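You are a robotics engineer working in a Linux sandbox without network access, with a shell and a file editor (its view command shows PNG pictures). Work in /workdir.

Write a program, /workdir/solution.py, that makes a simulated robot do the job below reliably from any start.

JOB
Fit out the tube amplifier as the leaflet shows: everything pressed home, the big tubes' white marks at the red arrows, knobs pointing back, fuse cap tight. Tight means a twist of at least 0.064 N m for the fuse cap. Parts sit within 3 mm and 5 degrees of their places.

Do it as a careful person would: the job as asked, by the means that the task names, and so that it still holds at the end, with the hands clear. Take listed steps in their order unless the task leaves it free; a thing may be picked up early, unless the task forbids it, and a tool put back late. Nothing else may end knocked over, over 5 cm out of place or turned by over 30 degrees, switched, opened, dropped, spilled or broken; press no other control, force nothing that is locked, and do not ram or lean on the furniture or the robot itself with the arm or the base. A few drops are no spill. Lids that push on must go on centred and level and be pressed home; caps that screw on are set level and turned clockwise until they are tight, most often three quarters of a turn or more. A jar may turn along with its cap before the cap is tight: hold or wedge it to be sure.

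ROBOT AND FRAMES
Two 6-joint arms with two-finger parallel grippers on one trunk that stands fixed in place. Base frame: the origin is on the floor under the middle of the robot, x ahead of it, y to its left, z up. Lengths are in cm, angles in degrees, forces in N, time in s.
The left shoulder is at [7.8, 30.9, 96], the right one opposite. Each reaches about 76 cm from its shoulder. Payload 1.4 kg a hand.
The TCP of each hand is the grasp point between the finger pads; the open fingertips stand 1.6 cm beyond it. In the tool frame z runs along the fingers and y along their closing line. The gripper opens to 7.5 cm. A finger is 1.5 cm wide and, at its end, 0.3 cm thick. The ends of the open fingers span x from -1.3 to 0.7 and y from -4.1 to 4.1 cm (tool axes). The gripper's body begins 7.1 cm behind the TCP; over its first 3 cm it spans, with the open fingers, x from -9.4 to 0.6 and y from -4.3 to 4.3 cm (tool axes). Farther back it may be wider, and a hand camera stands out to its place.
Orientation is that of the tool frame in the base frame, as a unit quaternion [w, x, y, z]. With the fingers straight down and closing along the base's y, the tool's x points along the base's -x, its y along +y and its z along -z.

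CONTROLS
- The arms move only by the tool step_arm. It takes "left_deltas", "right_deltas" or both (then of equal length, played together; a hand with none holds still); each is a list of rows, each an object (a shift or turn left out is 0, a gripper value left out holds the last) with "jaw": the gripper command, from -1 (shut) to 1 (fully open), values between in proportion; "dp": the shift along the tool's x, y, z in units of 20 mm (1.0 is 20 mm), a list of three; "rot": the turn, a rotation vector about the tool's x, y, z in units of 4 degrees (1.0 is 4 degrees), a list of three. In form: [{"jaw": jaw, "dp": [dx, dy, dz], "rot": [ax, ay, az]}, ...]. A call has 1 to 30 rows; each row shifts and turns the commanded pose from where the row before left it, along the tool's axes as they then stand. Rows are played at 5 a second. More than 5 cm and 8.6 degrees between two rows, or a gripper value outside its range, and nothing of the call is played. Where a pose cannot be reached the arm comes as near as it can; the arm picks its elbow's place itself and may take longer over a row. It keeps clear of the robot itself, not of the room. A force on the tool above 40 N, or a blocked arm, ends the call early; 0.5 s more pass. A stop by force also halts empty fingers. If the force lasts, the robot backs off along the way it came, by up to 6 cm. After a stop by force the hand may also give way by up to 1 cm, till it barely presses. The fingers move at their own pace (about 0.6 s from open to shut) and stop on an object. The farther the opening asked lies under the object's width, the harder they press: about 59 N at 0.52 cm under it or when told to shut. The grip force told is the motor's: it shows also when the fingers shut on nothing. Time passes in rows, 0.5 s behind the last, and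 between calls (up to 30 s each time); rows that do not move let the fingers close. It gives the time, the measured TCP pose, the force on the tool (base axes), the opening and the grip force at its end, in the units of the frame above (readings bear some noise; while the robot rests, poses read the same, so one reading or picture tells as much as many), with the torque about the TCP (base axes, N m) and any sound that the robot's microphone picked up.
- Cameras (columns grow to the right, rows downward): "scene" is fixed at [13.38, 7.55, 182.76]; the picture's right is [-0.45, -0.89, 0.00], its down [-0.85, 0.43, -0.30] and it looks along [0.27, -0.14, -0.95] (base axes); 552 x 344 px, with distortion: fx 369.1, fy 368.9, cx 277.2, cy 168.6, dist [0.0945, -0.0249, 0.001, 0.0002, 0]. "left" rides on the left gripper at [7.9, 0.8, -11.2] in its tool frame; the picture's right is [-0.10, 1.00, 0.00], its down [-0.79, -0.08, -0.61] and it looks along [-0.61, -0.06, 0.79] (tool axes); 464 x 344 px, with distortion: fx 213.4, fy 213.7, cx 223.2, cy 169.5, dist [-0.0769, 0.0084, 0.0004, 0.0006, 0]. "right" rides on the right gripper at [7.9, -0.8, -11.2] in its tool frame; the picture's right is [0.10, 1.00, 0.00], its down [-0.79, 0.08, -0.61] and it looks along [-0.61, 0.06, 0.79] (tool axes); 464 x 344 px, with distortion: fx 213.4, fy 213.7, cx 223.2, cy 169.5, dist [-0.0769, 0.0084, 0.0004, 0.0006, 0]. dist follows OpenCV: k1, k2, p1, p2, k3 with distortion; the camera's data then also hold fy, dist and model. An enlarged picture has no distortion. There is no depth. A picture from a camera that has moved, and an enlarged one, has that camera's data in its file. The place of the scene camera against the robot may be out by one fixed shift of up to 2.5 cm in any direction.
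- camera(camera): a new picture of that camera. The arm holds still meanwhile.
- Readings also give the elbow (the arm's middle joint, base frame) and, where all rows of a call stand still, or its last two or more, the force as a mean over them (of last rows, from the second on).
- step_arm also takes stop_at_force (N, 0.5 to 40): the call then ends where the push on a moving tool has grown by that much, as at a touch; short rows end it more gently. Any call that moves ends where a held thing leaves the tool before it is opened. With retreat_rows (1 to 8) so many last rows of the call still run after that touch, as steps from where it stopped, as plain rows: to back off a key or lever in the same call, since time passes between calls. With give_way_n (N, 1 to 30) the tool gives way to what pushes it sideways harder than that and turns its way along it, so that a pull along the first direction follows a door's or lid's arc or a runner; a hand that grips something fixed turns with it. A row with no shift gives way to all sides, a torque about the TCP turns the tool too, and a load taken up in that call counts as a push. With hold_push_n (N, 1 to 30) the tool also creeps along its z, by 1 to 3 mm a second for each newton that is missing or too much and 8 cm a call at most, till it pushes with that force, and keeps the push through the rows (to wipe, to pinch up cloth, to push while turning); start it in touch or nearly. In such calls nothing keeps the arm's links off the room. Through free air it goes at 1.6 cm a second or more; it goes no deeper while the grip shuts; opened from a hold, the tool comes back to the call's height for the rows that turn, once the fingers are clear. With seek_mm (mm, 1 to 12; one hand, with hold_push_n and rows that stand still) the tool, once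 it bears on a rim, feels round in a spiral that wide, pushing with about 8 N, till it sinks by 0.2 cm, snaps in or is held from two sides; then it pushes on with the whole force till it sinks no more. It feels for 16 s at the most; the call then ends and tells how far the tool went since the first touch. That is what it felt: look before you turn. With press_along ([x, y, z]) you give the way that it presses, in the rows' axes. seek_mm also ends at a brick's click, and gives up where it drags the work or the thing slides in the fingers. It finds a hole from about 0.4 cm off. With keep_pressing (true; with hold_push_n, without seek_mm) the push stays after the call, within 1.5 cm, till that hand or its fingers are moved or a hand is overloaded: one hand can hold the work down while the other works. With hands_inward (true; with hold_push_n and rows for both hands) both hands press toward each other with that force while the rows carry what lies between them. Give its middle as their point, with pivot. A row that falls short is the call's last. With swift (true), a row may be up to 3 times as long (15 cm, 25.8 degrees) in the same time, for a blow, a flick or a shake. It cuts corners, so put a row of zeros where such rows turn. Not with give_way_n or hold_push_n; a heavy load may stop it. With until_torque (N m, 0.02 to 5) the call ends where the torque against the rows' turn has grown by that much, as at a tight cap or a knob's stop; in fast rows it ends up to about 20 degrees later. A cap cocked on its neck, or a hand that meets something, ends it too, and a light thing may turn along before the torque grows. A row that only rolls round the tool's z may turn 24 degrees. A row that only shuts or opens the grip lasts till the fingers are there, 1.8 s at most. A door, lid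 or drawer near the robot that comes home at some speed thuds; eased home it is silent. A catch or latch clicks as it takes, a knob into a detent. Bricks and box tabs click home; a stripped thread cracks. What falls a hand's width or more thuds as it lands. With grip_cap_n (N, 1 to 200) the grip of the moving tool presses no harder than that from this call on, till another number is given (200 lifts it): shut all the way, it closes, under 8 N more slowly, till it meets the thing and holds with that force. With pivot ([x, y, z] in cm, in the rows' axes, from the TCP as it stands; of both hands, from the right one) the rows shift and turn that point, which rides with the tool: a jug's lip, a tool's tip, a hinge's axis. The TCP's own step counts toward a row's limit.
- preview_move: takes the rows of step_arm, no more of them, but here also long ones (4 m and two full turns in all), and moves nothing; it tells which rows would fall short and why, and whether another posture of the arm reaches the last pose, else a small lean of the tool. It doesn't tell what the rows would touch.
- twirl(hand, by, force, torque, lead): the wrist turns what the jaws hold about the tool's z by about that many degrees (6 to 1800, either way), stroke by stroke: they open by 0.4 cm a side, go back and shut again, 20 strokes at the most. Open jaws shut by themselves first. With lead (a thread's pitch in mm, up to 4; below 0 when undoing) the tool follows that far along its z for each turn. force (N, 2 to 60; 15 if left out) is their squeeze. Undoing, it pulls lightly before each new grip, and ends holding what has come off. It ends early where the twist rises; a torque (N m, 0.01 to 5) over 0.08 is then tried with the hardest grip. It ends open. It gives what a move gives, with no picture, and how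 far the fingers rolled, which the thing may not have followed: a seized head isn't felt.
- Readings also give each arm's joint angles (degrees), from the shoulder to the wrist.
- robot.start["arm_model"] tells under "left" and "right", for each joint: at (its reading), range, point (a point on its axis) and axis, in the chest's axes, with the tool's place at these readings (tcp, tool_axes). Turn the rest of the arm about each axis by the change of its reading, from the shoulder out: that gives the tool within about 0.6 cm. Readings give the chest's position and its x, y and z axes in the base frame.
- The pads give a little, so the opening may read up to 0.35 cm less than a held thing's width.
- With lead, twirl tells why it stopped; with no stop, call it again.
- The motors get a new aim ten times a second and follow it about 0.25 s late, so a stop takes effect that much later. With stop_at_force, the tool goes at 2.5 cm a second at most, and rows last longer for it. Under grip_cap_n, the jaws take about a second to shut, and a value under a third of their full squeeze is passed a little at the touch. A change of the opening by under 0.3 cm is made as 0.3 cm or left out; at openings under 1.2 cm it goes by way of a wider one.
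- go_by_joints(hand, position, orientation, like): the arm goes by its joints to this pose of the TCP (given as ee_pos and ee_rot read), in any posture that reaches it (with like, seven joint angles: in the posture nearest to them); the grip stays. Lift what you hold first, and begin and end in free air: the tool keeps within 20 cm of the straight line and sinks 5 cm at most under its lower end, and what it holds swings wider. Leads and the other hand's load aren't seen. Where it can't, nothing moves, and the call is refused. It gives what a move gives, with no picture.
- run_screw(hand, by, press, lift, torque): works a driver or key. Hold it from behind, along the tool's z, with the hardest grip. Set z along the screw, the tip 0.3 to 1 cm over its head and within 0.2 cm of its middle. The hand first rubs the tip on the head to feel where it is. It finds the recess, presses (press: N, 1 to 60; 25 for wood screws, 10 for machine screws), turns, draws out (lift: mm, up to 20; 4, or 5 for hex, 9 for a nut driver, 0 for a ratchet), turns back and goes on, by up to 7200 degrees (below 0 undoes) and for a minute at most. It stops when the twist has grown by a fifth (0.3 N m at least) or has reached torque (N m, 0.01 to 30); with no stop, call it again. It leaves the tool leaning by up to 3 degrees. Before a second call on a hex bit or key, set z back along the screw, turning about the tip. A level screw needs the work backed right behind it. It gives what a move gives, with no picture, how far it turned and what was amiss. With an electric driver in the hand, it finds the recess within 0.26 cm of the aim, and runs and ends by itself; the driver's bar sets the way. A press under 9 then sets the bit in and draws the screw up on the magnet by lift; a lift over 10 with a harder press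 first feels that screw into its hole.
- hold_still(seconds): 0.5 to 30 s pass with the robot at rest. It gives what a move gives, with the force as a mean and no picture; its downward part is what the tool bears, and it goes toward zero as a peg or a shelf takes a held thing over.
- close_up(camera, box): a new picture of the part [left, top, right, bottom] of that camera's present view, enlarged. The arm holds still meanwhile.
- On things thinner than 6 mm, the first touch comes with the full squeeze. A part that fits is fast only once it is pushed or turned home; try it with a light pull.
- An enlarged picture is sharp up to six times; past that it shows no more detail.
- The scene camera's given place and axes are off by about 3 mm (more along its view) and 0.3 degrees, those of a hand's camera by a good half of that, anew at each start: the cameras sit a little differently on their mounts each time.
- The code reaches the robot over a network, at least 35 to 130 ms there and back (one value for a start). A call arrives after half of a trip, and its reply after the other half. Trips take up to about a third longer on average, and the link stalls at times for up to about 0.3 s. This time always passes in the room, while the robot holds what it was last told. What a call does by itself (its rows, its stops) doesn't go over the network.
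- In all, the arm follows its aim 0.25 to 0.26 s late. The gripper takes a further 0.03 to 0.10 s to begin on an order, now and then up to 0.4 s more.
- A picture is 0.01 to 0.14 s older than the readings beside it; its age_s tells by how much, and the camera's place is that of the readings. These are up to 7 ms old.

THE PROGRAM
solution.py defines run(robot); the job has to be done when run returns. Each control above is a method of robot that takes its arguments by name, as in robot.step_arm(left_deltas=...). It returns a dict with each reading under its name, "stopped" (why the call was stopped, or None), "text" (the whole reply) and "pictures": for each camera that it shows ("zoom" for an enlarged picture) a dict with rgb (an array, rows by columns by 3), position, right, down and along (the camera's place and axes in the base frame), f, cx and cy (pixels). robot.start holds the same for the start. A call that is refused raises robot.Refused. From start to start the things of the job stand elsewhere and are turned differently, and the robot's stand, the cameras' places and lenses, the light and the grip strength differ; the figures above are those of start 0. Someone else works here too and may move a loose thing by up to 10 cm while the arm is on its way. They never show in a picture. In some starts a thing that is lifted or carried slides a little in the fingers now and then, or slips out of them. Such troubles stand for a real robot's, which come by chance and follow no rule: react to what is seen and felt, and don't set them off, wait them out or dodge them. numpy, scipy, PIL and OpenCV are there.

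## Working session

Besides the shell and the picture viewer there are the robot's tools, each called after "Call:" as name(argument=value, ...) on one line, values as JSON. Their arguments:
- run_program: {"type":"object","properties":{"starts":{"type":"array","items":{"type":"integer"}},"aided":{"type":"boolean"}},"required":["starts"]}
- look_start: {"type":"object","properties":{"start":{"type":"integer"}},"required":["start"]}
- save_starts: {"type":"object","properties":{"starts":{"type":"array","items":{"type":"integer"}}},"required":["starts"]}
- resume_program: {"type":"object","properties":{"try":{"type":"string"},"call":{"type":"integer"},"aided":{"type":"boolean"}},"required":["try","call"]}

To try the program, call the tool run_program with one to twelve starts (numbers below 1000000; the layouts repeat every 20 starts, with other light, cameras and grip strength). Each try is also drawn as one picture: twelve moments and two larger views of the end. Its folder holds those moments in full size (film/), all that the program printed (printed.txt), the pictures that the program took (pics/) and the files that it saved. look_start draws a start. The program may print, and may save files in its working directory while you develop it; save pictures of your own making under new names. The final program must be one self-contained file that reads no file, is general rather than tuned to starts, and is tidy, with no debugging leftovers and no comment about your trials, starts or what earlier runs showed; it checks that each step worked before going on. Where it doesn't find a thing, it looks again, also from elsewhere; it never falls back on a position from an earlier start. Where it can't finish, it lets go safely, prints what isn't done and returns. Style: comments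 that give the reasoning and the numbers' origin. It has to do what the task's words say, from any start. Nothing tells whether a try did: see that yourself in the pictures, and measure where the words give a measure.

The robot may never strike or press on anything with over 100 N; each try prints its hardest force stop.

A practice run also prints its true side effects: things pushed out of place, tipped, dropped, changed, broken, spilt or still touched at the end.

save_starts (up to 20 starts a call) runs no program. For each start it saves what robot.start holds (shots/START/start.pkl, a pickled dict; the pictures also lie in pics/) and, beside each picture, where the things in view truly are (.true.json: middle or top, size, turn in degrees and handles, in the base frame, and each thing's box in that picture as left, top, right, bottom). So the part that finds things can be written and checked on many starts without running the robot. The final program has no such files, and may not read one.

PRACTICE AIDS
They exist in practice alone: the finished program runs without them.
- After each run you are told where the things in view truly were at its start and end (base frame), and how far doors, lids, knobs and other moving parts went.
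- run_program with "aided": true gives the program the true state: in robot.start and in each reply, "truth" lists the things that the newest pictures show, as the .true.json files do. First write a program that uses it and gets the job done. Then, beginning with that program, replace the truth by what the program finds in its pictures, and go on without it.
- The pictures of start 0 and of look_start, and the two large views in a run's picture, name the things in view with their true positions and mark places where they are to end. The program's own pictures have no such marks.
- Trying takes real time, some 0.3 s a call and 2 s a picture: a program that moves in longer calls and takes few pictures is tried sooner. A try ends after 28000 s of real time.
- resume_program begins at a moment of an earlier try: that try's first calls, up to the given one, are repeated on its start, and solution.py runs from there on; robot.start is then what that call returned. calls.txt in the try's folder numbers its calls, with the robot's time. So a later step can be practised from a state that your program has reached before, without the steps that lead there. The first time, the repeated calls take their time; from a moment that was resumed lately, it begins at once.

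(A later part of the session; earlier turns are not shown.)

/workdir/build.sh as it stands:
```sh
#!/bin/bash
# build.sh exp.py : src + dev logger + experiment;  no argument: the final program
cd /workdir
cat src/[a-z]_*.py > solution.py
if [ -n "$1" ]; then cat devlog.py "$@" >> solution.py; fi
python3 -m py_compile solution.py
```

```bash
cd /workdir && sed -n 290,332p src/g_job.py && cat src/d_arm.py
```

```text
        kind, fitting = part.kind, FITTINGS[part.kind]
        posts, up = self.posts(part), hover_height(kind)
        inside = [post for post in posts if np.hypot(post[0] - place[0], post[1] - place[1]) > 0.5]
        for tilt in (25, 30, 35, 40, 45, 50):
            for yaw in range(-180, 180, 10):
                tool = grasp(part, yaw, tilt)
                taking = self.stance(arm, tool, up, fitting.width + 1.3, posts)
                if taking == -np.inf:
                    continue
                sight = in_sight(kind, part.pose, View(lifted(tool, up) @ arm.calibration.camera_mount(), posts))
                for end in part.yaw() + np.array([0, -20, 20, -45, 45, -90, 90]) if fitting.yaw is None else [fitting.yaw]:
                    seated = pose(turn_z(end - part.yaw()), (*place, fitting.home + fitting.short))
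                    there = seated @ pose(None, -part.pose[:3, 3]) @ tool
                    putting = self.stance(arm, there, fitting.rim + 2 - fitting.home, fitting.width + 0.7, inside)
                    if putting > -np.inf:
                        cost = abs(tilt - 35) / 100 + abs(wrap(end - part.yaw())) / 60 * (fitting.yaw is None)
                        yield min(taking, putting) + 0.2 * max(taking, putting) + min(sight, 0.75) - cost, yaw, tilt, end
                        if end == part.yaw():
                            break

    def nearest_arms(self, part):
        return sorted(self.arms, key=lambda arm: np.linalg.norm((self.kit @ part.pose)[:3, 3] - arm.chain.points[0]))

    def choose(self, parts, place):
        """The arm, part and way of holding that suit a place best, or None."""
        for rank in (0, 1):
            options = []
            for part in parts:
                if part.marked or part.kind.mark is None:
                    arm = self.nearest_arms(part)[rank]
                    options += [(merit, arm, part, *way) for merit, *way in self.plans(arm, part, place)]
            if options:
                return max(options, key=lambda option: option[0])[1:]
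        return None

    def sweep(self, arm, part, tilts, most):
        """(first yaw, last yaw, tilt) of the widest clockwise turn, up to most degrees, that the hand can give a part."""
        posts = [post for post in self.posts(part) if np.hypot(*(post[:2] - part.pose[:2, 3])) > 0.5]
        spans = []
        for tilt in tilts:
            merits = []
            for yaw in range(-180, 180, 10):
                merit = self.stance(arm, grasp(part, yaw, tilt), hover_height(part.kind), FITTINGS[part.kind].width + 1.4, posts)


# ------------------------------------------------------------------ the arm

FULL_OPENING = 7.5
# One finger in the tool frame, as x, thickness outward from its inner face, z (measured in side views).
FINGER = np.array([(0.7, 0, 1.6), (-0.4, 0, 1.6), (0.7, 0.35, 1.6), (-0.4, 0.35, 1.6), (0.7, 0, -6.0), (0.7, 3.2, -6.0),
                   (-6.5, 0, -3.8), (-6.5, 2.6, -3.8), (-9.3, 0, -6.0), (-9.3, 3.2, -6.0)])
# Per joint, from the shoulder out: how far friction leaves it behind its command (measured on slow moves).
FRICTION = np.radians([0.2, 0.8, 0.3, 0.15, 0.25, 0.2])
SHAKE = np.radians([0.3, 0.9, 0.45, 0.45, 0.45, 0.4])            # a swing of one row that just stirs each joint
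STIFFNESS = np.array([80.0, 80.0, 80.0, 10.0, 10.0, 10.0])       # N m a radian, from torque against lag in a push


class Trouble(Exception):
    """A step didn't go as meant; the job looks again and carries on from what it then finds."""


def hand_rotation(yaw, tilt):
    """Closing line level; yaw (degrees) is where the hand faces, tilt how far the fingers rise toward there."""
    return turn_z(yaw) @ turn([0, -np.radians(tilt), 0]) @ np.diag([-1.0, 1.0, -1.0])


class Chain:
    """The arm's six joints, from robot.start["arm_model"]."""

    def __init__(self, model, chest):
        self.joints = [i for i, (low, high) in enumerate(model["range"]) if high > low]
        self.rest = np.radians(model["at"])[self.joints]
        self.limits = np.radians(model["range"])[self.joints]
        self.points = apply(chest, model["point"])[self.joints]
        self.axes = unit(np.array(model["axis"])[self.joints] @ chest[:3, :3].T)
        self.tool = chest @ pose(Rotation.from_matrix(np.array(model["tool_axes"]).T).as_matrix(), model["tcp"])

    def walk(self, q):
        """The tool's pose, and each joint's point and axis."""
        T, points, axes = np.eye(4), np.empty((6, 3)), np.empty((6, 3))
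        for i in range(6):
            points[i], axes[i] = apply(T, self.points[i]), T[:3, :3] @ self.axes[i]
            R = turn(self.axes[i] * (q[i] - self.rest[i]))
            T = T @ pose(R, self.points[i] - R @ self.points[i])
        return T @ self.tool, points, axes

    def pose(self, q):
        return self.walk(q)[0]

    def jacobian(self, q):
        T, points, axes = self.walk(q)
        return np.vstack([np.cross(axes, T[:3, 3] - points).T, axes.T])

    def solve(self, T, q):
        """Joint angles near q that reach T, or None."""
        scale = np.array([1, 1, 1, 20, 20, 20.0])
        for _ in range(40):
            miss = gap(T, self.pose(q)) * scale
            if np.linalg.norm(miss) < 1e-3:
                return q
            J = self.jacobian(q) * scale[:, None]
            step = np.linalg.solve(J.T @ J + 0.05 * np.eye(6), J.T @ miss)
            q = np.clip(q + step * min(1, 0.35 / np.abs(step).max()), *self.limits.T)
        return None

    def room(self, q):
        """Degrees left to the nearest joint limit."""
        return np.degrees(np.minimum(q - self.limits[:, 0], self.limits[:, 1] - q).min())

    def leverage(self, q):
        """Gravity's lever on each joint, about 1 for a level forearm; the masses are rough guesses."""
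        T, points, axes = self.walk(q)
        hand = 0.6 * points[5] + 0.4 * T[:3, 3]
        masses = np.array([hand, 0.25 * points[2] + 0.35 * points[3] + 0.4 * hand, 0.45 * points[3] + 0.55 * hand] + [hand] * 3)
        return (axes * np.cross(masses - points, -UP)).sum(1) / 30


class Calibration:
    """A Kalman filter from the motors' angles to where hand and camera truly are against the kit.

    The links stand off their motors by a fixed angle, a sag under gravity and the gears' play; what these do
    not explain is slack, which is forgotten as the joint travels. Every look at the kit updates all of it, and
    also how far the mat has slipped under the chassis (x, y and turn), as the presses make the chassis creep.
    """
    OFFSET, SAG, PLAY, SLACK, KIT, MOUNT, SLIP = (slice(6 * i, 6 * i + 6) for i in range(7))
    SLACK_SIZE = np.radians([0.15, 0.12, 0.12, 0.12, 0.1, 0.1])

    def __init__(self, chain, kit, mount):
        self.chain, self.kit, self.mount = chain, kit, mount
        self.x = np.zeros(39)
        self.x[self.SAG] = np.radians([0, 0.4, 0.8, 0.8, 0, 0])
        self.x[self.PLAY] = np.radians([0.15, 0, 0, 0, 0.08, 0.07])
        self.P = np.diag(np.r_[np.radians([1.0, 2.2, 2.2, 2.2, 1.5, 1.5]), np.radians([0.01, 0.8, 1.0, 1.0, 1.0, 0.1]),
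                               np.radians([0.07, 0.05, 0.07, 0.04, 0.04, 0.03]), self.SLACK_SIZE,
                               1.2, 1.2, 0.6, np.radians([0.03, 0.03, 0.3]), 0.15, 0.15, 0.15, np.radians([0.2] * 3),
                               0.02, 0.02, np.radians(0.02)] ** 2)

    def play(self):
        return self.x[self.PLAY]

    def links(self, q, way, x):
        return q + x[self.OFFSET] + x[self.SAG] * self.chain.leverage(q) - x[self.PLAY] * way + x[self.SLACK]

    def tool(self, q, way, x=None):
        x = self.x if x is None else x
        return inverse(moved(self.kit, x[self.KIT])) @ self.chain.pose(self.links(q, way, x))

    def camera_mount(self, x=None):
        return moved(self.mount, (self.x if x is None else x)[self.MOUNT])

    def camera(self, q, way, x=None):
        return self.tool(q, way, x) @ self.camera_mount(x)

    def motors(self, tool, way, q):
        """Motor angles near q that put the tool at this pose in the kit's frame, or None."""
        links = self.chain.solve(moved(self.kit, self.x[self.KIT]) @ tool, q)
        if links is None:
            return None
        q = links
        for _ in range(3):
            q = q + links - self.links(q, way, self.x)
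        return q

    def travelled(self, angles):
        keep = np.ones_like(self.x)
        keep[self.SLACK] = np.exp(-np.abs(angles) / 0.25 - 0.05)
        self.x *= keep
        self.P *= np.outer(keep, keep)
        self.P[self.SLACK, self.SLACK] += np.diag((1 - keep[self.SLACK] ** 2) * self.SLACK_SIZE ** 2)

    def nudged(self):
        """Allows for the chassis having crept by some tenths of a millimetre, while the mat stayed."""
        creep = np.zeros((len(self.x), 3))
        creep[self.KIT][:2, :2], creep[self.KIT][5, 2], creep[self.SLIP] = self.kit[:2, :2], 1, -np.eye(3)
        self.P += creep @ np.diag([0.04, 0.03, np.radians(0.05)]) ** 2 @ creep.T

    def expect(self, q, way):
        """The camera's expected pose; how that and the slip depend on the state, and their covariance."""
        camera, units = self.camera(q, way), np.eye(len(self.x))
        H = np.stack([gap(self.camera(q, way, self.x + 1e-5 * e), camera) / 1e-5 for e in units], 1)
        H = np.vstack([H, units[self.SLIP]])
        return camera, H, H @ self.P @ H.T

    def learn(self, H, step, information):
        """Takes in a fit that had this filter's covariance as its prior."""
        S = H @ self.P @ H.T
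        gain = self.P @ H.T @ np.linalg.inv(S)
        self.x += gain @ step
        self.P -= gain @ (S - np.linalg.inv(information)) @ gain.T
        self.P = (self.P + self.P.T) / 2


class Arm:
    """One arm with its camera. Poses are the true ones, in the kit's frame, unless they are called commands."""

    def __init__(self, robot, side, kit):
        self.robot, self.side = robot, side
        start = robot.start
        chest = pose(np.array(start["chest axes"], float).T, start["chest position"])
        self.chain = Chain(start["arm_model"][side], chest)
        self.q, self.way, self.calibration = self.chain.rest, np.zeros(6), None
        self.random = np.random.default_rng(0)
        self.sounds = ""                # what the microphone has picked up since this was last cleared
        self.holding = 0.0              # the width of what is between the fingers
        self.read(start)
        self.command = self.reading
        self.sag = np.zeros(6)          # how far the joints would stay behind their commands without friction
        view = Shot(start["pictures"][side])
        self.lens, self.size = (view.f, view.centre), view.size
        self.calibration = Calibration(self.chain, kit, inverse(self.reading) @ view.told)

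    def read(self, reply):
        self.reply = reply
        w, x, y, z = reply[self.side + "_ee_rot"]
        self.reading = pose(Rotation.from_quat([x, y, z, w]).as_matrix(), reply[self.side + "_ee_pos"])
        self.opening = reply[self.side + "_gripper_width"]
        self.force = np.array(reply[self.side + "_wrist_force"])
        self.moment = np.array(reply[self.side + "_moment"])
        # Angles (to 0.045 degrees) and pose (to 0.02 cm and 0.07 degrees) are rounded apart, so both count.
        told = np.radians(reply[self.side + "_joint angles"])[self.chain.joints]
        scale = np.radians(0.045) / np.r_[[0.02] * 3, np.radians([0.07] * 3)]
        J = self.chain.jacobian(told) * scale[:, None]
        q = told + np.linalg.solve(J.T @ J + np.eye(6), J.T @ (gap(self.reading, self.chain.pose(told)) * scale))
        self.way = np.clip(self.way + (q - self.q) / np.radians(0.15), -1, 1)
        if self.calibration:
            self.calibration.travelled(q - self.q)
        self.q = q

    def tool(self):
        return self.calibration.tool(self.q, self.way)

    def camera(self):
        return self.calibration.camera(self.q, self.way)

    def facing(self):
        """The hand's yaw, as hand_rotation takes it."""
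        x, y = self.tool()[:2, 1]
        return np.degrees(np.arctan2(-x, y))

    def motors(self, tool, way=None, near=None):
        q = self.calibration.motors(tool, self.way if way is None else way, self.q if near is None else near)
        if q is None:
            raise Trouble("a pose is out of reach")
        return q

    # -- moving

    def send(self, commands, opening=None, **options):
        """Plays commanded poses, a row to each; gives why the robot stopped early, or None."""
        poses, last = [], self.command
        for T in commands:
            step = gap(T, last)
            count = int(max(np.linalg.norm(step[:3]) / 4.9, np.degrees(np.linalg.norm(step[3:])) / 8.5)) + 1
            poses += [moved(last, step * (i + 1) / count) for i in range(count)]
            last = T
        for first in range(0, len(poses), 30):
            rows, last = [], self.command
            for T in poses[first:first + 30]:
                step = inverse(last) @ T
                rows.append({"dp": (step[:3, 3] / 2).tolist(), "rot": (np.degrees(turn_vector(step[:3, :3])) / 4).tolist()})
                last = T
            if opening is not None:
                rows[0]["jaw"] = float(np.clip(2 * opening / FULL_OPENING - 1, -1, 1))
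            self.read(self.robot.step_arm(**{self.side + "_deltas": rows}, **options))
            self.command = last
            self.sounds += str(self.reply.get("heard", ""))
            fell_short = any("out of reach" in key for key in self.reply)
            if self.reply["stopped"] or fell_short:
                self.command = self.reading         # the robot has given up the command
            if self.opening < self.holding / 2:
                self.holding = 0.0
                raise Trouble("the part has slipped out of the fingers")
            if self.reply["stopped"] or fell_short:
                return self.reply["stopped"] or "out of reach"
        return None

    def move(self, commands, opening=None):
        """Plays commands through free air, where any stop means trouble."""
        stopped = self.send(commands, opening)
        if stopped:
            raise Trouble(f"a move was stopped ({stopped})")

    def commanded_angles(self):
        q = self.chain.solve(self.command, self.q)
        return self.q if q is None else q

    def ramp(self, q0, q1, pace):
        """Commands along the joints' straight way, easing in and out; pace is the mean cm to a row."""
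        marks = [self.chain.pose(q0 + (q1 - q0) * t) for t in np.linspace(0, 1, 7)]
        steps = np.array([gap(a, b) for a, b in zip(marks, marks[1:])])
        length, angle = np.linalg.norm(steps[:, :3], axis=1).max() * 6, np.linalg.norm(steps[:, 3:], axis=1).max() * 6
        count = int(np.ceil(max(length / pace, np.degrees(angle) / 5.3, 1)))      # peak 1.57 times the mean, under 8.6
        return [self.chain.pose(q0 + (q1 - q0) * (1 - np.cos(np.pi * i / count)) / 2) for i in range(1, count + 1)]

    def lead(self, way):
        """How far the command has to run ahead of joints that turn these ways."""
        return self.sag + way * FRICTION

    def learn_sag(self, way, gain):
        """For an arm at rest in free air. A large difference means that the command isn't where it was thought to be."""
        difference = self.commanded_angles() - self.q - self.lead(way)
        if (np.abs(difference) > FRICTION + np.radians(1.2)).any():
            self.command = self.chain.pose(self.q + self.lead(way))
        else:
            self.sag += gain * difference

    def travel(self, tools, pace=3.0, opening=None):
        """A free move by the joints' straight way from pose to pose; good to about half a centimetre."""
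        commands, command, q = [], self.commanded_angles(), self.q
        for tool in tools:
            before, q = q, self.motors(tool, near=q)
            way = np.clip((q - before) / np.radians(0.5), -1, 1)
            commands += self.ramp(command, q + self.lead(way), pace)
            command = q + self.lead(way)
        self.move(commands + commands[-1:], opening)
        self.learn_sag(way, 0.4)

    def follow(self, path, count):
        """Commands along path(0...1), easing in and out, with the friction made up for from the first row on."""
        commands, q = [], self.q
        way, ahead = np.zeros(6), self.commanded_angles() - self.q
        for i in range(1, count + 1):
            before, q = q, self.motors(path((1 - np.cos(np.pi * i / count)) / 2), near=q)
            way = np.clip(way + (q - before) / np.radians(0.15), -1, 1)
            ahead = ahead + np.abs(way) * (self.lead(np.sign(way)) - ahead)
            commands.append(self.chain.pose(q + ahead + self.calibration.play() * np.abs(way) * (np.sign(way) - self.way)))
        return commands + commands[-1:]

    def line(self, tool, pace=1.0, degrees=5.0):
        start = self.tool()
        step = gap(tool, start)
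        count = int(max(np.linalg.norm(step[:3]) / pace, np.degrees(np.linalg.norm(step[3:])) / degrees)) + 2
        return self.follow(lambda t: moved(start, step * t), count)

    def glide(self, tool, pace=1.0):
        self.move(self.line(tool, pace))

    def rise(self, height, pace=0.7):
        self.glide(pose(None, height * UP) @ self.tool(), pace)
        self.learn_sag(self.way, 0.3)

    def grip(self, opening, force=None):
        """Opens or shuts the fingers; under a limit to their force they take a second longer."""
        self.holding = 0.0
        self.send([self.command] * (7 if force else 2), opening, grip_cap_n=force or 200)

    def shake(self, aims, strengths):
        """Commands that swing about these joint angles, one way and the other in turn."""
        signs = self.random.choice([-1, 1], 6)
        return [self.chain.pose(aim + self.sag + signs * SHAKE * strength * (-1) ** i)
                for i, (aim, strength) in enumerate(zip(aims, strengths))]

    def settle(self, tool, gain=0.6, rows=12):
        """Comes to rest at a pose nearby, to about 0.6 mm: a dying shake works the joints free of their friction."""
        q = self.motors(tool, np.zeros(6))
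        self.move(self.shake([q] * (rows + 1), np.r_[np.linspace(1.9, 0.5, rows), 0]))
        self.way = np.zeros(6)
        self.learn_sag(self.way, gain)

    def land(self, tool, point, drop=0.2, beyond=0.5):
        """Sets one of the tool's points down where it is at this pose, to about 1 mm.

        The arm settles just above; then the shoulder alone lowers it, while friction holds the other joints.
        """
        J = self.chain.jacobian(self.q)[:, 1]
        sweep = self.calibration.kit[:3, :3].T @ (J[:3] + np.cross(J[3:], self.reading[:3, :3] @ point))
        q = self.motors(pose(None, drop * sweep / sweep[2]) @ tool, np.zeros(6))
        down = -np.eye(6)[1] * np.sign(sweep[2]) * (FRICTION[1] + (drop + beyond) / abs(sweep[2]))
        self.move(self.shake([q] * 13 + [q + down * t for t in (0.5, 0.75, 1)], np.r_[np.linspace(1.9, 0.5, 12), np.zeros(4)]))
        self.way = np.eye(6)[1] * np.sign(down)

    def strain(self, force, point):
        """What to add to the joints' commands for the tool to push with a force (kit's axes) at one of its points.

        The joints are springs of unlike strength, so a plain shift of the command would also push sideways.
        """
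        force = self.calibration.kit[:3, :3] @ force
        lever = self.reading[:3, :3] @ point
        bend = self.chain.jacobian(self.q).T @ np.r_[force / 100, np.cross(lever, force) / 100] / STIFFNESS
        return bend * min(1, 0.125 / np.abs(bend).max())       # with friction on top, the robot calls 0.17 blocked

    def aim(self, angles, rows=3):
        """Takes the command to these joint angles evenly."""
        start = self.commanded_angles()
        return self.send([self.chain.pose(start + (angles - start) * min(i / rows, 1)) for i in range(1, rows + 2)])

    def relax(self):
        """Takes the load off: the command comes back to where the joints stand."""
        self.aim(self.q + self.sag, 4)

    def bear_down(self, forces):
        """Pushes harder than plain rows may, with one force after another until a snap is heard; then takes the load off.

        The robot's command creeps down by an amount that it doesn't tell; about 6 N to a centimetre, by the
        force that is left. The way back is therefore no part of the command as it is known here.
        """
        for force in forces:
            stopped = self.send([self.command] * 8, hold_push_n=force, press_along=(-self.tool()[2, :3]).tolist())
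            if stopped or "snap" in self.sounds:
                break
        self.relax()
        for _ in range(5):
            if abs(self.force[2]) < 2.5:
                break
            known = self.command
            self.send([pose(None, np.clip(self.force[2] / 7, -1, 2) * UP) @ known] * 3)
            self.command = known

    # -- looking

    def covered(self, seen):
        """Which points, in the camera's frame, lie behind the gripper in the picture."""
        xy = seen[:, :2] / np.maximum(seen[:, 2:], 0.5)
        covered = xy[:, 1] > 0.3                      # the gripper's body
        for side in (-1, 1):
            corners = apply(inverse(self.calibration.camera_mount()), (FINGER + [0, self.opening / 2, 0]) * [1, side, 1])
            hull = cv2.convexHull(np.float32(corners[:, :2] / corners[:, 2:]), clockwise=False)[:, 0]
            along = unit(np.roll(hull, -1, 0) - hull)
            offset = xy[:, None] - hull
            covered |= (along[:, 0] * offset[..., 1] - along[:, 1] * offset[..., 0] > -0.02).all(1)
        return covered

    def picture(self, box=None):
        if box is None:
            return Shot(self.robot.camera(camera=self.side)["pictures"][self.side])
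        return Shot(self.robot.close_up(camera=self.side, box=[int(round(v)) for v in box])["pictures"]["zoom"])

    def close_up(self, points, least=78):
        """An enlarged picture that holds these points; 78 px of the view is the sixfold limit of sharpness."""
        seen = apply(inverse(self.camera()), points)
        pixels = seen[:, :2] / np.maximum(seen[:, 2:], 1) * self.lens[0] + self.lens[1]
        low, high = pixels.min(0), pixels.max(0)
        half = self.size * min(1, max(((high - low + 8) / self.size).max(), least / self.size[0])) / 2
        middle = np.clip((low + high) / 2, half, self.size - half)
        return self.picture([*(middle - half), *(middle + half)])

    def locate(self, shots, posts):
        """Finds the camera against the kit in these pictures, and learns from it. False if the kit wasn't found."""
        camera, H, covariance = self.calibration.expect(self.q, self.way)
        model = kit_model(camera, posts, self.covered, self.calibration.x[Calibration.SLIP])
        precision, zero = np.linalg.inv(covariance), np.zeros(9)
        unsure = np.sqrt(covariance.diagonal()[3:6].max()) > np.radians(0.7)
        fit = None
        if not unsure:
            rough = fit_edges(shots[:1], model, zero, zero, precision, (6, 4))
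            fit = fit_edges(shots, model, rough.x, zero, precision, (5, 3))
        if unsure or fit.share < 0.7:
            wide = locate_edges(shots, model, zero, covariance * (1 if unsure else 9), 45)
            wide = fit_edges(shots, model, wide.x, zero, precision, (3,))
            fit = wide if unsure or wide.share > fit.share else fit
        if fit.hits < 25 or fit.share < (0.5 if fit.hits > 60 else 0.8):
            return False
        self.calibration.learn(H, fit.x, fit.information)
        return True
```

```bash
cd /workdir && cat x1.py devlog.py st.sh tv.sh && ./build.sh x1.py && wc -l solution.py && ls runs | tail
```

```text
_run=run
def run(robot): dev(robot,_run)

import pickle,time,traceback
np.set_printoptions(linewidth=200,suppress=True,precision=2)
KIT0=np.array([58,0,80.36])
TR=[]; G={'depth':0}
def tr(*a): TR.append('%6.1f '%G['robot'].clock+'  '*G['depth']+' '.join(str(x) for x in a))
class Log:
    def __init__(s,robot):
        s.r=robot; s.start=robot.start; s.Refused=robot.Refused; s.log=[('start',{},s.strip(robot.start))]; s.n=0; s.last=robot.start; s.clock=0.; G['robot']=s; s.pics=0
    def strip(s,r):
        o={k:v for k,v in r.items()}; o['pictures']={k:dict(v) for k,v in r.get('pictures',{}).items()}
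        for v in o['pictures'].values(): v['png']=cv2.imencode('.png',v.pop('rgb'))[1].tobytes()
        return o
    def __getattr__(s,n):
        def f(**k):
            r=getattr(s.r,n)(**k); s.n+=1; s.last=r; s.clock=r.get('clock',s.clock); s.log.append((n,k,s.strip(r))); s.pics+=n!='step_arm'
            if r.get('stopped') or r.get('heard'): tr('!!',s.n,r.get('stopped'),r.get('heard'),k.get('hold_push_n',''))
            return r
        return f
    def note(s,**k): s.log.append(('note',pickle.loads(pickle.dumps(k)),{}))
    def save(s):
        pickle.dump(s.log,open('log.pkl','wb')); open('trace.txt','w').write('\n'.join(TR)+'\n')
def deg(g): return np.r_[g[:3],np.degrees(g[3:])]
TNAME={'output tube':'output tube','rectifier tube':'rectifier tube','driver tube':'driver tube','shield':'tube shield','fuse':'cartridge fuse','fuse cap':'fuse cap','knob':'pointer knob'}
def truth(kind,T):
    """estimate minus truth: foot xyz, yaw; true tilt"""
    L=G['robot'].last.get('truth'); c=apply(T,[0,0,kind.length/2]); best=None
    for t in L if isinstance(L,list) else []:
        d=c-(np.array(t['centre'])-KIT0)
        if t['name']==TNAME[kind.name] and (best is None or np.linalg.norm(d)<np.linalg.norm(best[0])): best=d,t
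    if best is None: return ''
    d,t=best; y=wrap(np.degrees(np.arctan2(T[1,0],T[0,0]))-t['yaw']-(90 if kind is KNOB else 270))
    return 'err %s %s tilt %s'%(d,'yaw %.1f'%y if kind.mark is not None else 'tyaw %s'%t['yaw'],t['tilt'])
def ps(T): return '%s y%.1f t%.1f'%(T[:3,3],np.degrees(np.arctan2(T[1,0],T[0,0])),np.degrees(np.arccos(min(T[2,2],1))))
def hook(cls,name,after=None,before=None,nest=False):
    f=getattr(cls,name) if cls else globals()[name]
    def g(*a,**k):
        if before: before(*a,**k)
        G['depth']+=nest
        try: r=f(*a,**k)
        except Trouble as e:
            if not hasattr(e,'seen'): e.seen=1; tr('TROUBLE',name,e)
            raise
        finally: G['depth']-=nest
        if after: after(r,*a,**k)
        return r
    setattr(cls,name,g) if cls else globals().__setitem__(name,g)
def _fe(r,*a,**k): G['fit']=r
hook(None,'fit_edges',_fe); hook(None,'locate_edges',_fe)
def _bl(r,*a): G.setdefault('surprise',[]).append(round(float(r[2]),1))
hook(None,'blend',_bl)
def _me(r,*a,**k): G['meas']=r; G['surprise']=[]
hook(None,'measure',_me)
def fs(): return 'sh %.2f/%d'%(G['fit'].share,G['fit'].hits)
def _pre(j,arm): G['pre']=arm.tool()
def _look(r,j,arm):
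    G['inn']=deg(gap(arm.tool(),G['pre'])); G['robot'].note(tag='look',camera=arm.camera(),tool=arm.tool(),opening=arm.opening,side=arm.side,posts=j.posts(),clock=G['robot'].clock)
    if r is None or np.abs(G['inn'][:3]).max()>.25 or G['fit'].share<.7: tr('look',r is not None,fs(),'inn',G['inn'])
hook(Job,'look',_look,_pre)
def _ins(r,j,arm,part,*a,**k):
    G['robot'].note(tag='inspect',camera=arm.camera(),tool=arm.tool(),opening=arm.opening,side=arm.side,kind=part.kind.name,pose=part.pose,ok=r,posts=j.posts(part),clock=G['robot'].clock)
    tr('inspect',part.kind.name,r,fs(),G['surprise'],'M' if G['meas'] and G['meas'][2] else '-',ps(part.pose),truth(part.kind,part.pose))
hook(Job,'inspect',_ins)
def _wa(r,j):
    h=j.hold; G['robot'].note(tag='watch',camera=h.arm.camera(),tool=h.arm.tool(),opening=h.arm.opening,side=h.arm.side,kind=h.part.kind.name,pose=h.pose(),posts=j.posts(),clock=G['robot'].clock)
    tr('watch',fs(),G['surprise'],'M' if G['meas'] and G['meas'][2] else '-',ps(h.pose()),truth(h.part.kind,h.pose()),'| raw',G['meas'] and deg(gap(G['meas'][0],h.pose())))
hook(Job,'watch',_wa)
hook(Job,'fit',before=lambda j,kind,place:(G.update(job=j,place=place),tr('=====',kind.name,place,'call',G['robot'].n)))
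hook(Job,'choose',lambda r,*a:tr('choose',r and (ps(r[1].pose),r[0].side,r[2:])))
hook(Job,'sweep',lambda r,*a:tr('sweep',r))
for _n in('check','hook_on','enter','screw','recover','set_down','turn_round'): hook(Job,_n)
hook(Job,'recover',before=lambda j:tr('RECOVER'))
hook(Arm,'grip',before=lambda a,o,f=None:G.get('job') and o>3.3 and o<3.4 and tr('M',a.moment,'F',a.force,a.opening,truth(CAP,a.tool()@pose(None,(0,0,2)))))
hook(Job,'survey_from',before=lambda j,arm,l:tr('survey',arm.side,l))
hook(Job,'take',lambda r,j,arm,*a:tr('taken',arm.opening,'inside',j.hold.inside[:3,3]))
def _ft(tag):
    def f(r,arm,*a,**k):
        h=G.get('job') and G['job'].hold
        if h: tr(tag,h.foot()-[*G['place'],0],'F',arm.force)
    return f
hook(Arm,'land',_ft('land')); hook(Arm,'aim',_ft(' aim'))
hook(Job,'press',lambda r,j:tr('pressed','snap' in j.hold.arm.sounds,'slip',j.hold.arm.calibration.x[-3:]*[1,1,57]))
def _ls(arm,way,gain):
    d=arm.commanded_angles()-arm.q-arm.lead(way)
    if (np.abs(d)>FRICTION+np.radians(1.2)).any(): tr('RESYNC',np.degrees(d),'sag',np.degrees(arm.sag))
hook(Arm,'learn_sag',before=_ls); hook(Arm,'bear_down',_ft('bore'))
def dev(robot,body):
    robot=Log(robot); t=time.process_time()
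    try: body(robot)
    except Exception: tr(traceback.format_exc()); print(traceback.format_exc()[-100:])
    finally: tr('END calls',robot.n,'pics',robot.pics,'cpu',round(time.process_time()-t)); robot.save()
#!/bin/bash
# st.sh run... : landings per part (cap: watches-1), b = bear_down used, time
for r in "$@"; do echo -n "$r: "; W=150 /workdir/tv.sh $r 0 9000 | awk '/=====/{if(k)printf "%s%d%s ",k,(k=="ca"?w-1:n),b; k=($4=="cap"?"ca":substr($3,1,2)); n=0;w=0;b=""} /^ *[0-9.]* land/{n++} / watch /{w++} / bore /{b="b"} /TROUBLE/{b=b"!"} /END/{printf "%s%d%s  %ss\n",k,n,b,$1}'; done
#!/bin/bash
# tv.sh run from to : trace between clock times
grep -E '^ *[0-9]+\.[0-9] ' /workdir/runs/$1/trace.txt | awk -v a=$2 -v b=$3 '$1>=a && $1<=b' | sed 's/stopped in row [0-9]* (.* hand): //; s/; the commanded pose is now the measured one//; s/ | raw.*//; s/  */ /g' | cut -c1-${W:-150}
1825 solution.py
020_start12
020_start13
021_start14
021_start15
022_start15
022_start16
023_start16
023_start17
023_start18
023_start19
```

Call:
run_program(starts=[18,19,7,1], aided=true)

```text
start 18: the program ran to its end; ended at 1112 s after 786 calls; force stops 0; side effects: none; picture: runs/024_start18/film.png
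truly, at the start (base frame, cm): rectifier tube middle [53.0, 30.0, 79.6], turned -55.0 degrees; output tube middle [45.5, 22.5, 80.7], turned -140.0 degrees; output tube middle [45.5, 30.0, 80.7], turned -70.0 degrees; driver tube middle [59.5, -21.5, 78.6], turned -90.0 degrees; driver tube middle [59.5, -26.7, 78.6], turned -90.0 degrees; driver tube middle [59.5, -31.9, 78.6], turned -90.0 degrees; tube shield middle [52.0, -21.1, 78.4], turned -90.0 degrees; tube shield middle [52.0, -26.7, 78.4], turned -90.0 degrees; tube shield middle [52.0, -32.3, 78.4], turned -90.0 degrees; fuse cap middle [60.0, 24.0, 76.6], turned -90.0 degrees; pointer knob middle [43.7, -12.8, 76.4], turned -65.0 degrees; pointer knob middle [43.7, -18.6, 76.4], turned -130.0 degrees; pointer knob middle [43.7, -24.4, 76.4], turned -25.0 degrees; pointer knob middle [43.7, -30.2, 76.4], turned -105.0 degrees
truly, at the end (base frame, cm): rectifier tube middle [58.1, 13.0, 84.5], turned -91.0 degrees; output tube middle [58.0, 6.5, 85.6], turned -90.0 degrees; output tube middle [58.0, 0.0, 85.6], turned -90.0 degrees; tube shield middle [58.0, -12.5, 83.4], turned -90.0 degrees; tube shield middle [58.1, -6.5, 83.5], turned -84.0 degrees; tube shield middle [64.0, -12.5, 83.4], turned -90.0 degrees; fuse cap middle [51.5, 13.0, 83.0], turned -88.0 degrees; pointer knob middle [51.4, -6.5, 81.7], turned -90.0 degrees; pointer knob middle [51.4, 4.5, 81.7], turned -90.0 degrees; pointer knob middle [51.4, -12.0, 81.7], turned -87.0 degrees; pointer knob middle [51.4, -1.0, 81.7], turned -89.0 degrees
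All parts are home and the fuse cap is tight.

start 19: the program ran to its end; ended at 1171 s after 806 calls; force stops 0; side effects: none; picture: runs/024_start19/film.png
truly, at the start (base frame, cm): rectifier tube middle [53.0, 30.0, 79.6], turned -55.0 degrees; output tube middle [45.5, 22.5, 80.7], turned -140.0 degrees; output tube middle [45.5, 30.0, 80.7], turned -70.0 degrees; driver tube middle [59.5, -21.5, 78.6], turned -90.0 degrees; driver tube middle [59.5, -26.7, 78.6], turned -90.0 degrees; driver tube middle [59.5, -31.9, 78.6], turned -90.0 degrees; tube shield middle [52.0, -21.1, 78.4], turned -90.0 degrees; tube shield middle [52.0, -26.7, 78.4], turned -90.0 degrees; tube shield middle [52.0, -32.3, 78.4], turned -90.0 degrees; fuse cap middle [60.0, 24.0, 76.6], turned -90.0 degrees; pointer knob middle [43.7, -12.8, 76.4], turned -65.0 degrees; pointer knob middle [43.7, -18.6, 76.4], turned -130.0 degrees; pointer knob middle [43.7, -24.4, 76.4], turned -25.0 degrees; pointer knob middle [43.7, -30.2, 76.4], turned -105.0 degrees
truly, at the end (base frame, cm): rectifier tube middle [58.1, 13.0, 84.5], turned -90.0 degrees; output tube middle [58.1, 6.5, 85.6], turned -90.0 degrees; output tube middle [58.1, 0.0, 85.6], turned -92.0 degrees; tube shield middle [58.1, -12.5, 83.4], turned -90.0 degrees; tube shield middle [58.1, -6.5, 83.4], turned -90.0 degrees; tube shield middle [64.1, -12.5, 83.4], turned -88.0 degrees; fuse cap middle [51.5, 13.0, 83.0], turned -91.0 degrees; pointer knob middle [51.5, -1.0, 81.7], turned -93.0 degrees; pointer knob middle [51.5, 4.5, 81.7], turned -90.0 degrees; pointer knob middle [51.5, -12.0, 81.7], turned -89.0 degrees; pointer knob middle [51.5, -6.5, 81.7], turned -85.0 degrees
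All parts are home and the fuse cap is tight.

start 7: the program ran to its end; ended at 1204 s after 825 calls; force stops 0; side effects: none; picture: runs/024_start7/film.png
truly, at the start (base frame, cm): rectifier tube middle [53.0, 30.0, 79.6], turned -55.0 degrees; output tube middle [45.5, 22.5, 80.7], turned -140.0 degrees; output tube middle [45.5, 30.0, 80.7], turned -70.0 degrees; driver tube middle [59.5, -21.5, 78.6], turned -90.0 degrees; driver tube middle [59.5, -26.7, 78.6], turned -90.0 degrees; driver tube middle [59.5, -31.9, 78.6], turned -90.0 degrees; tube shield middle [52.0, -21.1, 78.4], turned -90.0 degrees; tube shield middle [52.0, -26.7, 78.4], turned -90.0 degrees; tube shield middle [52.0, -32.3, 78.4], turned -90.0 degrees; fuse cap middle [60.0, 24.0, 76.6], turned -90.0 degrees; pointer knob middle [43.7, -12.8, 76.4], turned -65.0 degrees; pointer knob middle [43.7, -18.6, 76.4], turned -130.0 degrees; pointer knob middle [43.7, -24.4, 76.4], turned -25.0 degrees; pointer knob middle [43.7, -30.2, 76.4], turned -105.0 degrees
truly, at the end (base frame, cm): rectifier tube middle [58.1, 13.0, 84.5], turned -89.0 degrees; output tube middle [58.1, 6.5, 85.6], turned -91.0 degrees; output tube middle [58.1, 0.0, 85.6], turned -90.0 degrees; tube shield middle [58.1, -12.5, 83.4], turned -90.0 degrees; tube shield middle [58.1, -6.5, 83.4], turned -93.0 degrees; tube shield middle [64.1, -12.5, 83.4], turned -88.0 degrees; fuse cap middle [51.5, 13.0, 83.0], turned -88.0 degrees; pointer knob middle [51.5, 4.5, 81.7], turned -88.0 degrees; pointer knob middle [51.5, -1.0, 81.7], turned -89.0 degrees; pointer knob middle [51.5, -6.5, 81.7], turned -91.0 degrees; pointer knob middle [51.5, -12.0, 81.7], turned -90.0 degrees
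All parts are home and the fuse cap is tight.

start 1: the program ran to its end; ended at 1231 s after 857 calls; force stops 0; side effects: none; picture: runs/024_start1/film.png
truly, at the start (base frame, cm): rectifier tube middle [53.0, 30.0, 79.6], turned -55.0 degrees; output tube middle [45.5, 22.5, 80.7], turned -140.0 degrees; output tube middle [45.5, 30.0, 80.7], turned -70.0 degrees; driver tube middle [59.5, -21.5, 78.6], turned -90.0 degrees; driver tube middle [59.5, -26.7, 78.6], turned -90.0 degrees; driver tube middle [59.5, -31.9, 78.6], turned -90.0 degrees; tube shield middle [52.0, -21.1, 78.4], turned -90.0 degrees; tube shield middle [52.0, -26.7, 78.4], turned -90.0 degrees; tube shield middle [52.0, -32.3, 78.4], turned -90.0 degrees; fuse cap middle [60.0, 24.0, 76.6], turned -90.0 degrees; pointer knob middle [43.7, -12.8, 76.4], turned -65.0 degrees; pointer knob middle [43.7, -18.6, 76.4], turned -130.0 degrees; pointer knob middle [43.7, -24.4, 76.4], turned -25.0 degrees; pointer knob middle [43.7, -30.2, 76.4], turned -105.0 degrees; amplifier kit board middle [55.0, 0.0, 75.7], turned -90.0 degrees; amplifier chassis middle [58.0, 0.0, 81.2], turned -90.0 degrees
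truly, at the end (base frame, cm): rectifier tube middle [58.0, 13.0, 84.5], turned -90.0 degrees; output tube middle [58.0, 6.5, 85.6], turned -90.0 degrees; output tube middle [58.0, 0.0, 85.6], turned -90.0 degrees; tube shield middle [58.0, -12.5, 83.4], turned -90.0 degrees; tube shield middle [58.0, -6.5, 83.4], turned -90.0 degrees; tube shield middle [64.0, -12.5, 83.4], turned -90.0 degrees; fuse cap middle [51.4, 13.0, 83.0], turned -91.0 degrees; pointer knob middle [51.4, -12.0, 81.7], turned -86.0 degrees; pointer knob middle [51.4, -1.0, 81.7], turned -90.0 degrees; pointer knob middle [51.4, 4.5, 81.7], turned -89.0 degrees; pointer knob middle [51.4, -6.5, 81.7], turned -91.0 degrees
All parts are home and the fuse cap is tight.
```

```bash
cd /workdir && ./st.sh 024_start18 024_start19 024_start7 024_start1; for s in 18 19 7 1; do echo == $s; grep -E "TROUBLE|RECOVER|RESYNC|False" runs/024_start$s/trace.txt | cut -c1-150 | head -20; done
```

```text
024_start18: ou1b ou1b re1b dr1b dr1b dr1b sh1b sh1b sh1b fu1 ca1 kn1b kn2b kn1b kn1b  1111.9s
024_start19: ou1b ou1b re1 dr1b dr1b dr1b sh1b sh1b sh1b fu1 ca1 kn3b kn1b kn2 kn1b  1171.2s
024_start7: ou1b ou1b re1 dr3b dr1b dr1b sh1b sh1b sh1b fu2 ca1 kn3b kn2b kn2b kn2  1204.2s
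024_start1: ou1b ou2b re1b dr1b dr1b dr1b sh1b sh1b sh1b fu1 ca1 kn2b kn2b kn2 kn1  1231.4s
== 18
  81.9 RESYNC [ 0.24  1.8  -5.45  3.83 -0.03 -0.26] sag [-0.04 -0.25 -0.14 -0.32 -0.14  0.06]
 130.2 RESYNC [-0.21  0.57 -2.71  3.13 -0.02 -0.31] sag [-0.16 -0.24 -0.08 -0.96  0.1   0.35]
 137.3 RESYNC [-0.1   0.11  1.41 -1.72 -1.06  0.57] sag [-0.16 -0.24 -0.08 -0.96  0.1   0.35]
 181.1 RESYNC [ 0.42  0.59 -2.54  1.85 -0.03  0.42] sag [ 0.07  0.06 -1.45 -0.07  0.47  0.2 ]
 198.1 RESYNC [ 0.1  -0.41  1.84 -0.64 -0.4   0.84] sag [ 0.07  0.06 -1.45 -0.07  0.47  0.2 ]
 207.3 inspect driver tube False sh 0.00/0 [] - [  1.44 -26.64  -4.45] y0.2 t0.6 err [-0.09  0.06  0.01] tyaw -90.0 tilt 0
 251.6 RESYNC [-0.43  1.5  -6.7   4.99 -0.12 -0.02] sag [-0.06 -0.13 -0.18 -0.18  0.16 -0.07]
 303.9 RESYNC [-0.18  0.14 -2.42  2.56 -0.28  0.17] sag [ 0.13 -0.06  0.56 -0.75  0.08 -0.01]
 351.9 RESYNC [-0.26  0.48 -2.24  1.69  0.27  0.02] sag [ 0.38 -0.1   1.29 -1.6   0.54 -0.16]
 396.0 RESYNC [ 0.27 -1.92  2.6  -1.07  0.24  0.23] sag [ 0.51  0.85  0.09 -1.3  -0.02 -0.37]
 425.1 RESYNC [-0.25  1.18 -7.01  5.56 -0.15 -0.22] sag [ 0.43  1.26 -0.12 -1.19 -0.03 -0.45]
 467.3 RESYNC [ 0.27 -1.79  2.46 -1.25 -0.33  0.23] sag [ 0.46  2.07 -0.15 -1.41  0.34 -0.48]
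 494.2 RESYNC [-0.02 -0.37 -5.63  4.86 -1.76  0.31] sag [ 0.43  2.22 -0.16 -1.25  0.32 -0.58]
 504.3 RESYNC [-0.    1.54  2.65 -3.38  2.53 -0.01] sag [ 0.43  2.22 -0.16 -1.25  0.32 -0.58]
 551.7 RESYNC [ 0.38  1.12 -4.38  3.28 -0.78 -0.1 ] sag [ 0.47  1.81 -0.17 -0.96 -0.02 -0.45]
 560.4 RESYNC [ 0.8  -1.38  2.39 -1.17  1.29  1.97] sag [ 0.47  1.81 -0.17 -0.96 -0.02 -0.45]
 564.4 RESYNC [-0.57 -0.12 -0.69  0.51 -0.19 -1.61] sag [ 0.07  0.06 -1.45 -0.07  0.47  0.2 ]
 569.1 RESYNC [ 0.   -0.33 -0.31  1.52  0.35 -0.16] sag [ 0.07  0.06 -1.45 -0.07  0.47  0.2 ]
 826.3 RESYNC [ 0.53 -0.89  2.22 -0.74 -0.64  1.05] sag [-0.3   0.36 -1.6  -0.03  0.66 -0.12]
 829.9 RESYNC [-0.5  -1.26  0.59 -1.38 -0.45 -0.61] sag [ 0.47  1.81 -0.17 -0.96 -0.02 -0.45]
== 19
  85.0 RESYNC [ 0.33  2.22 -7.06  5.01  0.14  0.19] sag [-0.01 -0.2  -0.01 -0.18 -0.05 -0.06]
 142.6 RESYNC [-0.09  0.93 -3.09  2.63 -0.3  -0.08] sag [-0.28 -0.12  0.09 -0.87 -0.09 -0.03]
 217.5 inspect driver tube False sh 0.60/3 [] - [  1.49 -21.49  -4.46] y-0.7 t0.8 err [-0.04 -0.01  0.  ] tyaw -90.0 tilt 0
 255.8 RESYNC [-0.29  0.93 -3.67  2.58 -0.32 -0.15] sag [ 0.01  0.17 -0.76  0.5   0.06  0.09]
 266.9 RESYNC [ 0.15 -0.57  1.8  -1.48  0.08 -0.03] sag [ 0.01  0.17 -0.76  0.5   0.06  0.09]
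 312.0 RESYNC [ 0.29  1.03 -3.47  2.5   0.18 -0.39] sag [-0.08  0.41 -1.99  1.57  0.05  0.19]
 356.9 RESYNC [-0.24  0.9  -3.04  1.98 -0.52 -0.43] sag [-0.43  0.45 -1.77  1.44 -0.17  0.5 ]
 387.3 RESYNC [ 0.38 -0.92  1.73 -1.3   0.63  0.32] sag [-0.43  0.45 -1.77  1.44 -0.17  0.5 ]
 409.1 RESYNC [-0.65  2.85 -2.57  0.2  -0.21 -0.16] sag [-0.15 -0.02 -1.52  2.14  0.08  0.71]
 414.9 look False sh 0.62/31 inn [ 0.  0.  0.  0.  0. -0.]
 435.6 RESYNC [ 0.13  0.51 -2.01  1.47 -0.06 -0.21] sag [-0.18 -0.68 -1.52  2.37 -0.11  0.72]
 435.6 look False sh 0.74/35 inn [ 0.  0.  0.  0. -0. -0.]
 450.5 RESYNC [-0.02 -0.13  1.63 -2.02 -0.59  0.28] sag [-0.18 -0.68 -1.52  2.37 -0.11  0.72]
 470.2 RESYNC [ 0.02  2.83 -3.83  1.29 -0.14  0.13] sag [-0.14 -1.51 -0.95  2.51  0.23  0.74]
 496.5 RESYNC [ 0.23  0.24 -2.95  2.78  0.25 -0.28] sag [-0.32 -1.75 -0.58  2.31  0.11  0.54]
 505.4 RESYNC [-0.4  -0.77  1.77 -0.85 -0.48 -0.08] sag [-0.32 -1.75 -0.58  2.31  0.11  0.54]
 521.5 RESYNC [ 0.    2.18 -2.74  0.03  0.26 -0.09] sag [-0.23 -2.02 -0.69  2.78  0.29  0.71]
 547.4 RESYNC [ 0.09  0.14 -1.54  1.61  0.34 -0.  ] sag [-0.2  -2.53 -0.23  2.92  0.03  0.62]
 557.0 RESYNC [-0.95  2.   -2.54  2.13  0.04 -0.92] sag [-0.2  -2.53 -0.23  2.92  0.03  0.62]
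 835.0 RESYNC [-0.03 -0.9   1.69 -1.4  -0.8  -0.04] sag [ 0.26 -0.4  -0.15 -0.18  0.31  0.8 ]
== 7
  86.1 RESYNC [ 0.04  2.28 -5.11  3.95  0.2  -0.26] sag [ 0.02 -0.4   0.16 -0.64 -0.08 -0.04]
 147.6 RESYNC [-0.57  0.47 -3.49  3.82 -0.04 -0.34] sag [ 0.   -0.04 -0.34 -1.57 -0.44  0.66]
 154.8 RESYNC [ 0.02  1.03  0.79 -1.45 -0.98  0.24] sag [ 0.   -0.04 -0.34 -1.57 -0.44  0.66]
 211.2 RESYNC [-0.36 -0.35  2.78 -0.93 -1.15 -0.11] sag [ 0.05 -0.37 -1.2  -0.86 -0.06  0.3 ]
 286.3 RESYNC [ 0.21  1.37 -5.58  4.12  0.09  0.1 ] sag [-0.04 -0.14  0.04 -0.32  0.13  0.05]
 339.1 RESYNC [ 0.39  0.54 -2.93  2.49 -0.75  0.23] sag [-0.11 -0.3   1.02 -0.94  0.01  0.04]
 391.7 RESYNC [-0.    0.34 -2.96  2.61 -0.63 -0.39] sag [-0.46 -0.24  0.47 -0.69  0.89 -0.01]
 459.1 RESYNC [-0.04  0.99 -5.54  4.44 -0.55 -0.22] sag [-0.29 -0.11  0.46 -1.08  1.52  0.18]
 473.8 RESYNC [ 0.05 -1.33  2.77 -2.12  0.2   1.12] sag [-0.29 -0.11  0.46 -1.08  1.52  0.18]
 520.0 RESYNC [ 0.37  0.85 -2.55  1.78 -0.25  0.03] sag [-0.23  0.96 -0.48 -0.45  1.55 -0.18]
 575.2 RESYNC [ 0.27  0.18 -2.37  2.53  0.23 -0.25] sag [-0.35  0.86 -0.25 -1.12  1.97 -0.06]
 585.9 RESYNC [ 0.65 -2.45  2.8  -0.21 -1.04  2.34] sag [-0.35  0.86 -0.25 -1.12  1.97 -0.06]
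 590.0 RESYNC [-0.56  0.1  -1.94  2.16  0.26 -2.06] sag [ 0.05 -0.37 -1.2  -0.86 -0.06  0.3 ]
 636.7 RESYNC [-0.03  0.33 -1.42  1.41 -0.21  0.02] sag [-0.15 -0.09 -1.35 -0.6   0.47  0.22]
 869.3 RESYNC [ 0.35 -1.43  3.4  -1.23 -1.51  1.03] sag [-0.02  0.28 -1.81 -0.67  1.07 -0.  ]
 873.1 RESYNC [-1.42  1.24  0.06  0.24 -1.17 -2.49] sag [-0.35  0.86 -0.25 -1.12  1.97 -0.06]
 890.9 RESYNC [-0.29  1.32 -1.59  0.72  0.05 -0.18] sag [-0.56  0.69 -0.52 -0.41  2.12 -0.28]
 962.3 RESYNC [ 0.35  0.38 -2.06  1.58  0.08  0.27] sag [-0.44  0.35  0.41 -0.66  1.94 -0.37]
1040.7 RESYNC [-0.04  0.6  -3.95  3.42  0.18  0.45] sag [-0.55  0.63  0.05 -0.62  2.   -0.37]
1125.3 RESYNC [ 0.35  0.82 -1.53  1.   -0.09  0.14] sag [-0.5   0.48  0.73 -1.28  1.86 -0.8 ]
== 1
 124.8 RESYNC [ 0.29  3.11 -5.59  4.4   0.32  0.02] sag [ 0.1  -0.43 -0.15 -0.32  0.1   0.15]
 132.8 RESYNC [-0.63 -0.08  0.23 -0.74 -1.69 -0.28] sag [ 0.1  -0.43 -0.15 -0.32  0.1   0.15]
 245.2 RESYNC [ 0.39  0.35 -2.42  2.35  0.27  0.12] sag [ 0.32 -0.19 -1.22  0.19  0.6   0.13]
 264.7 RESYNC [ 0.17 -0.06  1.78 -0.89 -0.92  1.03] sag [ 0.32 -0.19 -1.22  0.19  0.6   0.13]
 274.7 inspect driver tube False sh 0.00/0 [] - [  1.47 -26.66  -4.46] y0.3 t0.5 err [-0.05  0.05  0.  ] tyaw -90.0 tilt 0
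 316.8 RESYNC [-0.29  1.18 -4.07  2.99 -0.47 -0.01] sag [ 0.01 -0.35 -0.12  0.2   0.05 -0.  ]
 368.6 RESYNC [-0.01  0.72 -3.25  2.9  -0.01  0.44] sag [ 0.14 -0.14 -0.35 -0.08  0.35 -0.07]
 417.2 RESYNC [ 0.02  0.59 -3.05  2.44  0.05 -0.14] sag [ 0.04 -0.42  0.08 -0.45  0.53 -0.45]
 489.3 RESYNC [-0.18  0.78 -4.49  3.29 -0.33 -0.37] sag [-0.03 -0.38  0.38 -0.87  0.26 -0.43]
 552.4 RESYNC [ 0.25  0.44 -2.58  2.33  0.47 -0.3 ] sag [-0.04 -0.84  1.45 -1.17  0.37 -0.17]
 611.1 RESYNC [ 0.45  1.56 -5.46  3.2  -1.6   0.02] sag [-0.3  -0.38  1.23 -1.43 -0.13  0.13]
 621.4 RESYNC [-0.51 -1.39  1.14  1.17  1.46  1.01] sag [-0.3  -0.38  1.23 -1.43 -0.13  0.13]
 625.6 RESYNC [-0.49 -0.5  -0.98  1.8  -0.25 -1.87] sag [ 0.32 -0.19 -1.22  0.19  0.6   0.13]
 918.2 RESYNC [ 1.13 -1.44  2.31 -0.79 -0.24  1.78] sag [ 0.36  0.5  -1.95  1.1   0.96  0.45]
 922.2 RESYNC [-0.    0.78 -1.55 -0.07  0.09 -0.55] sag [-0.3  -0.38  1.23 -1.43 -0.13  0.13]
 996.0 RESYNC [-0.03  0.19 -1.69  1.25 -0.18  0.14] sag [-0.27  0.26  0.43 -0.68  0.4   0.27]
1083.9 RESYNC [-0.35  1.44 -5.22  3.74  0.28  0.2 ] sag [-0.34  0.45  0.1  -0.64  0.35 -0.07]
```

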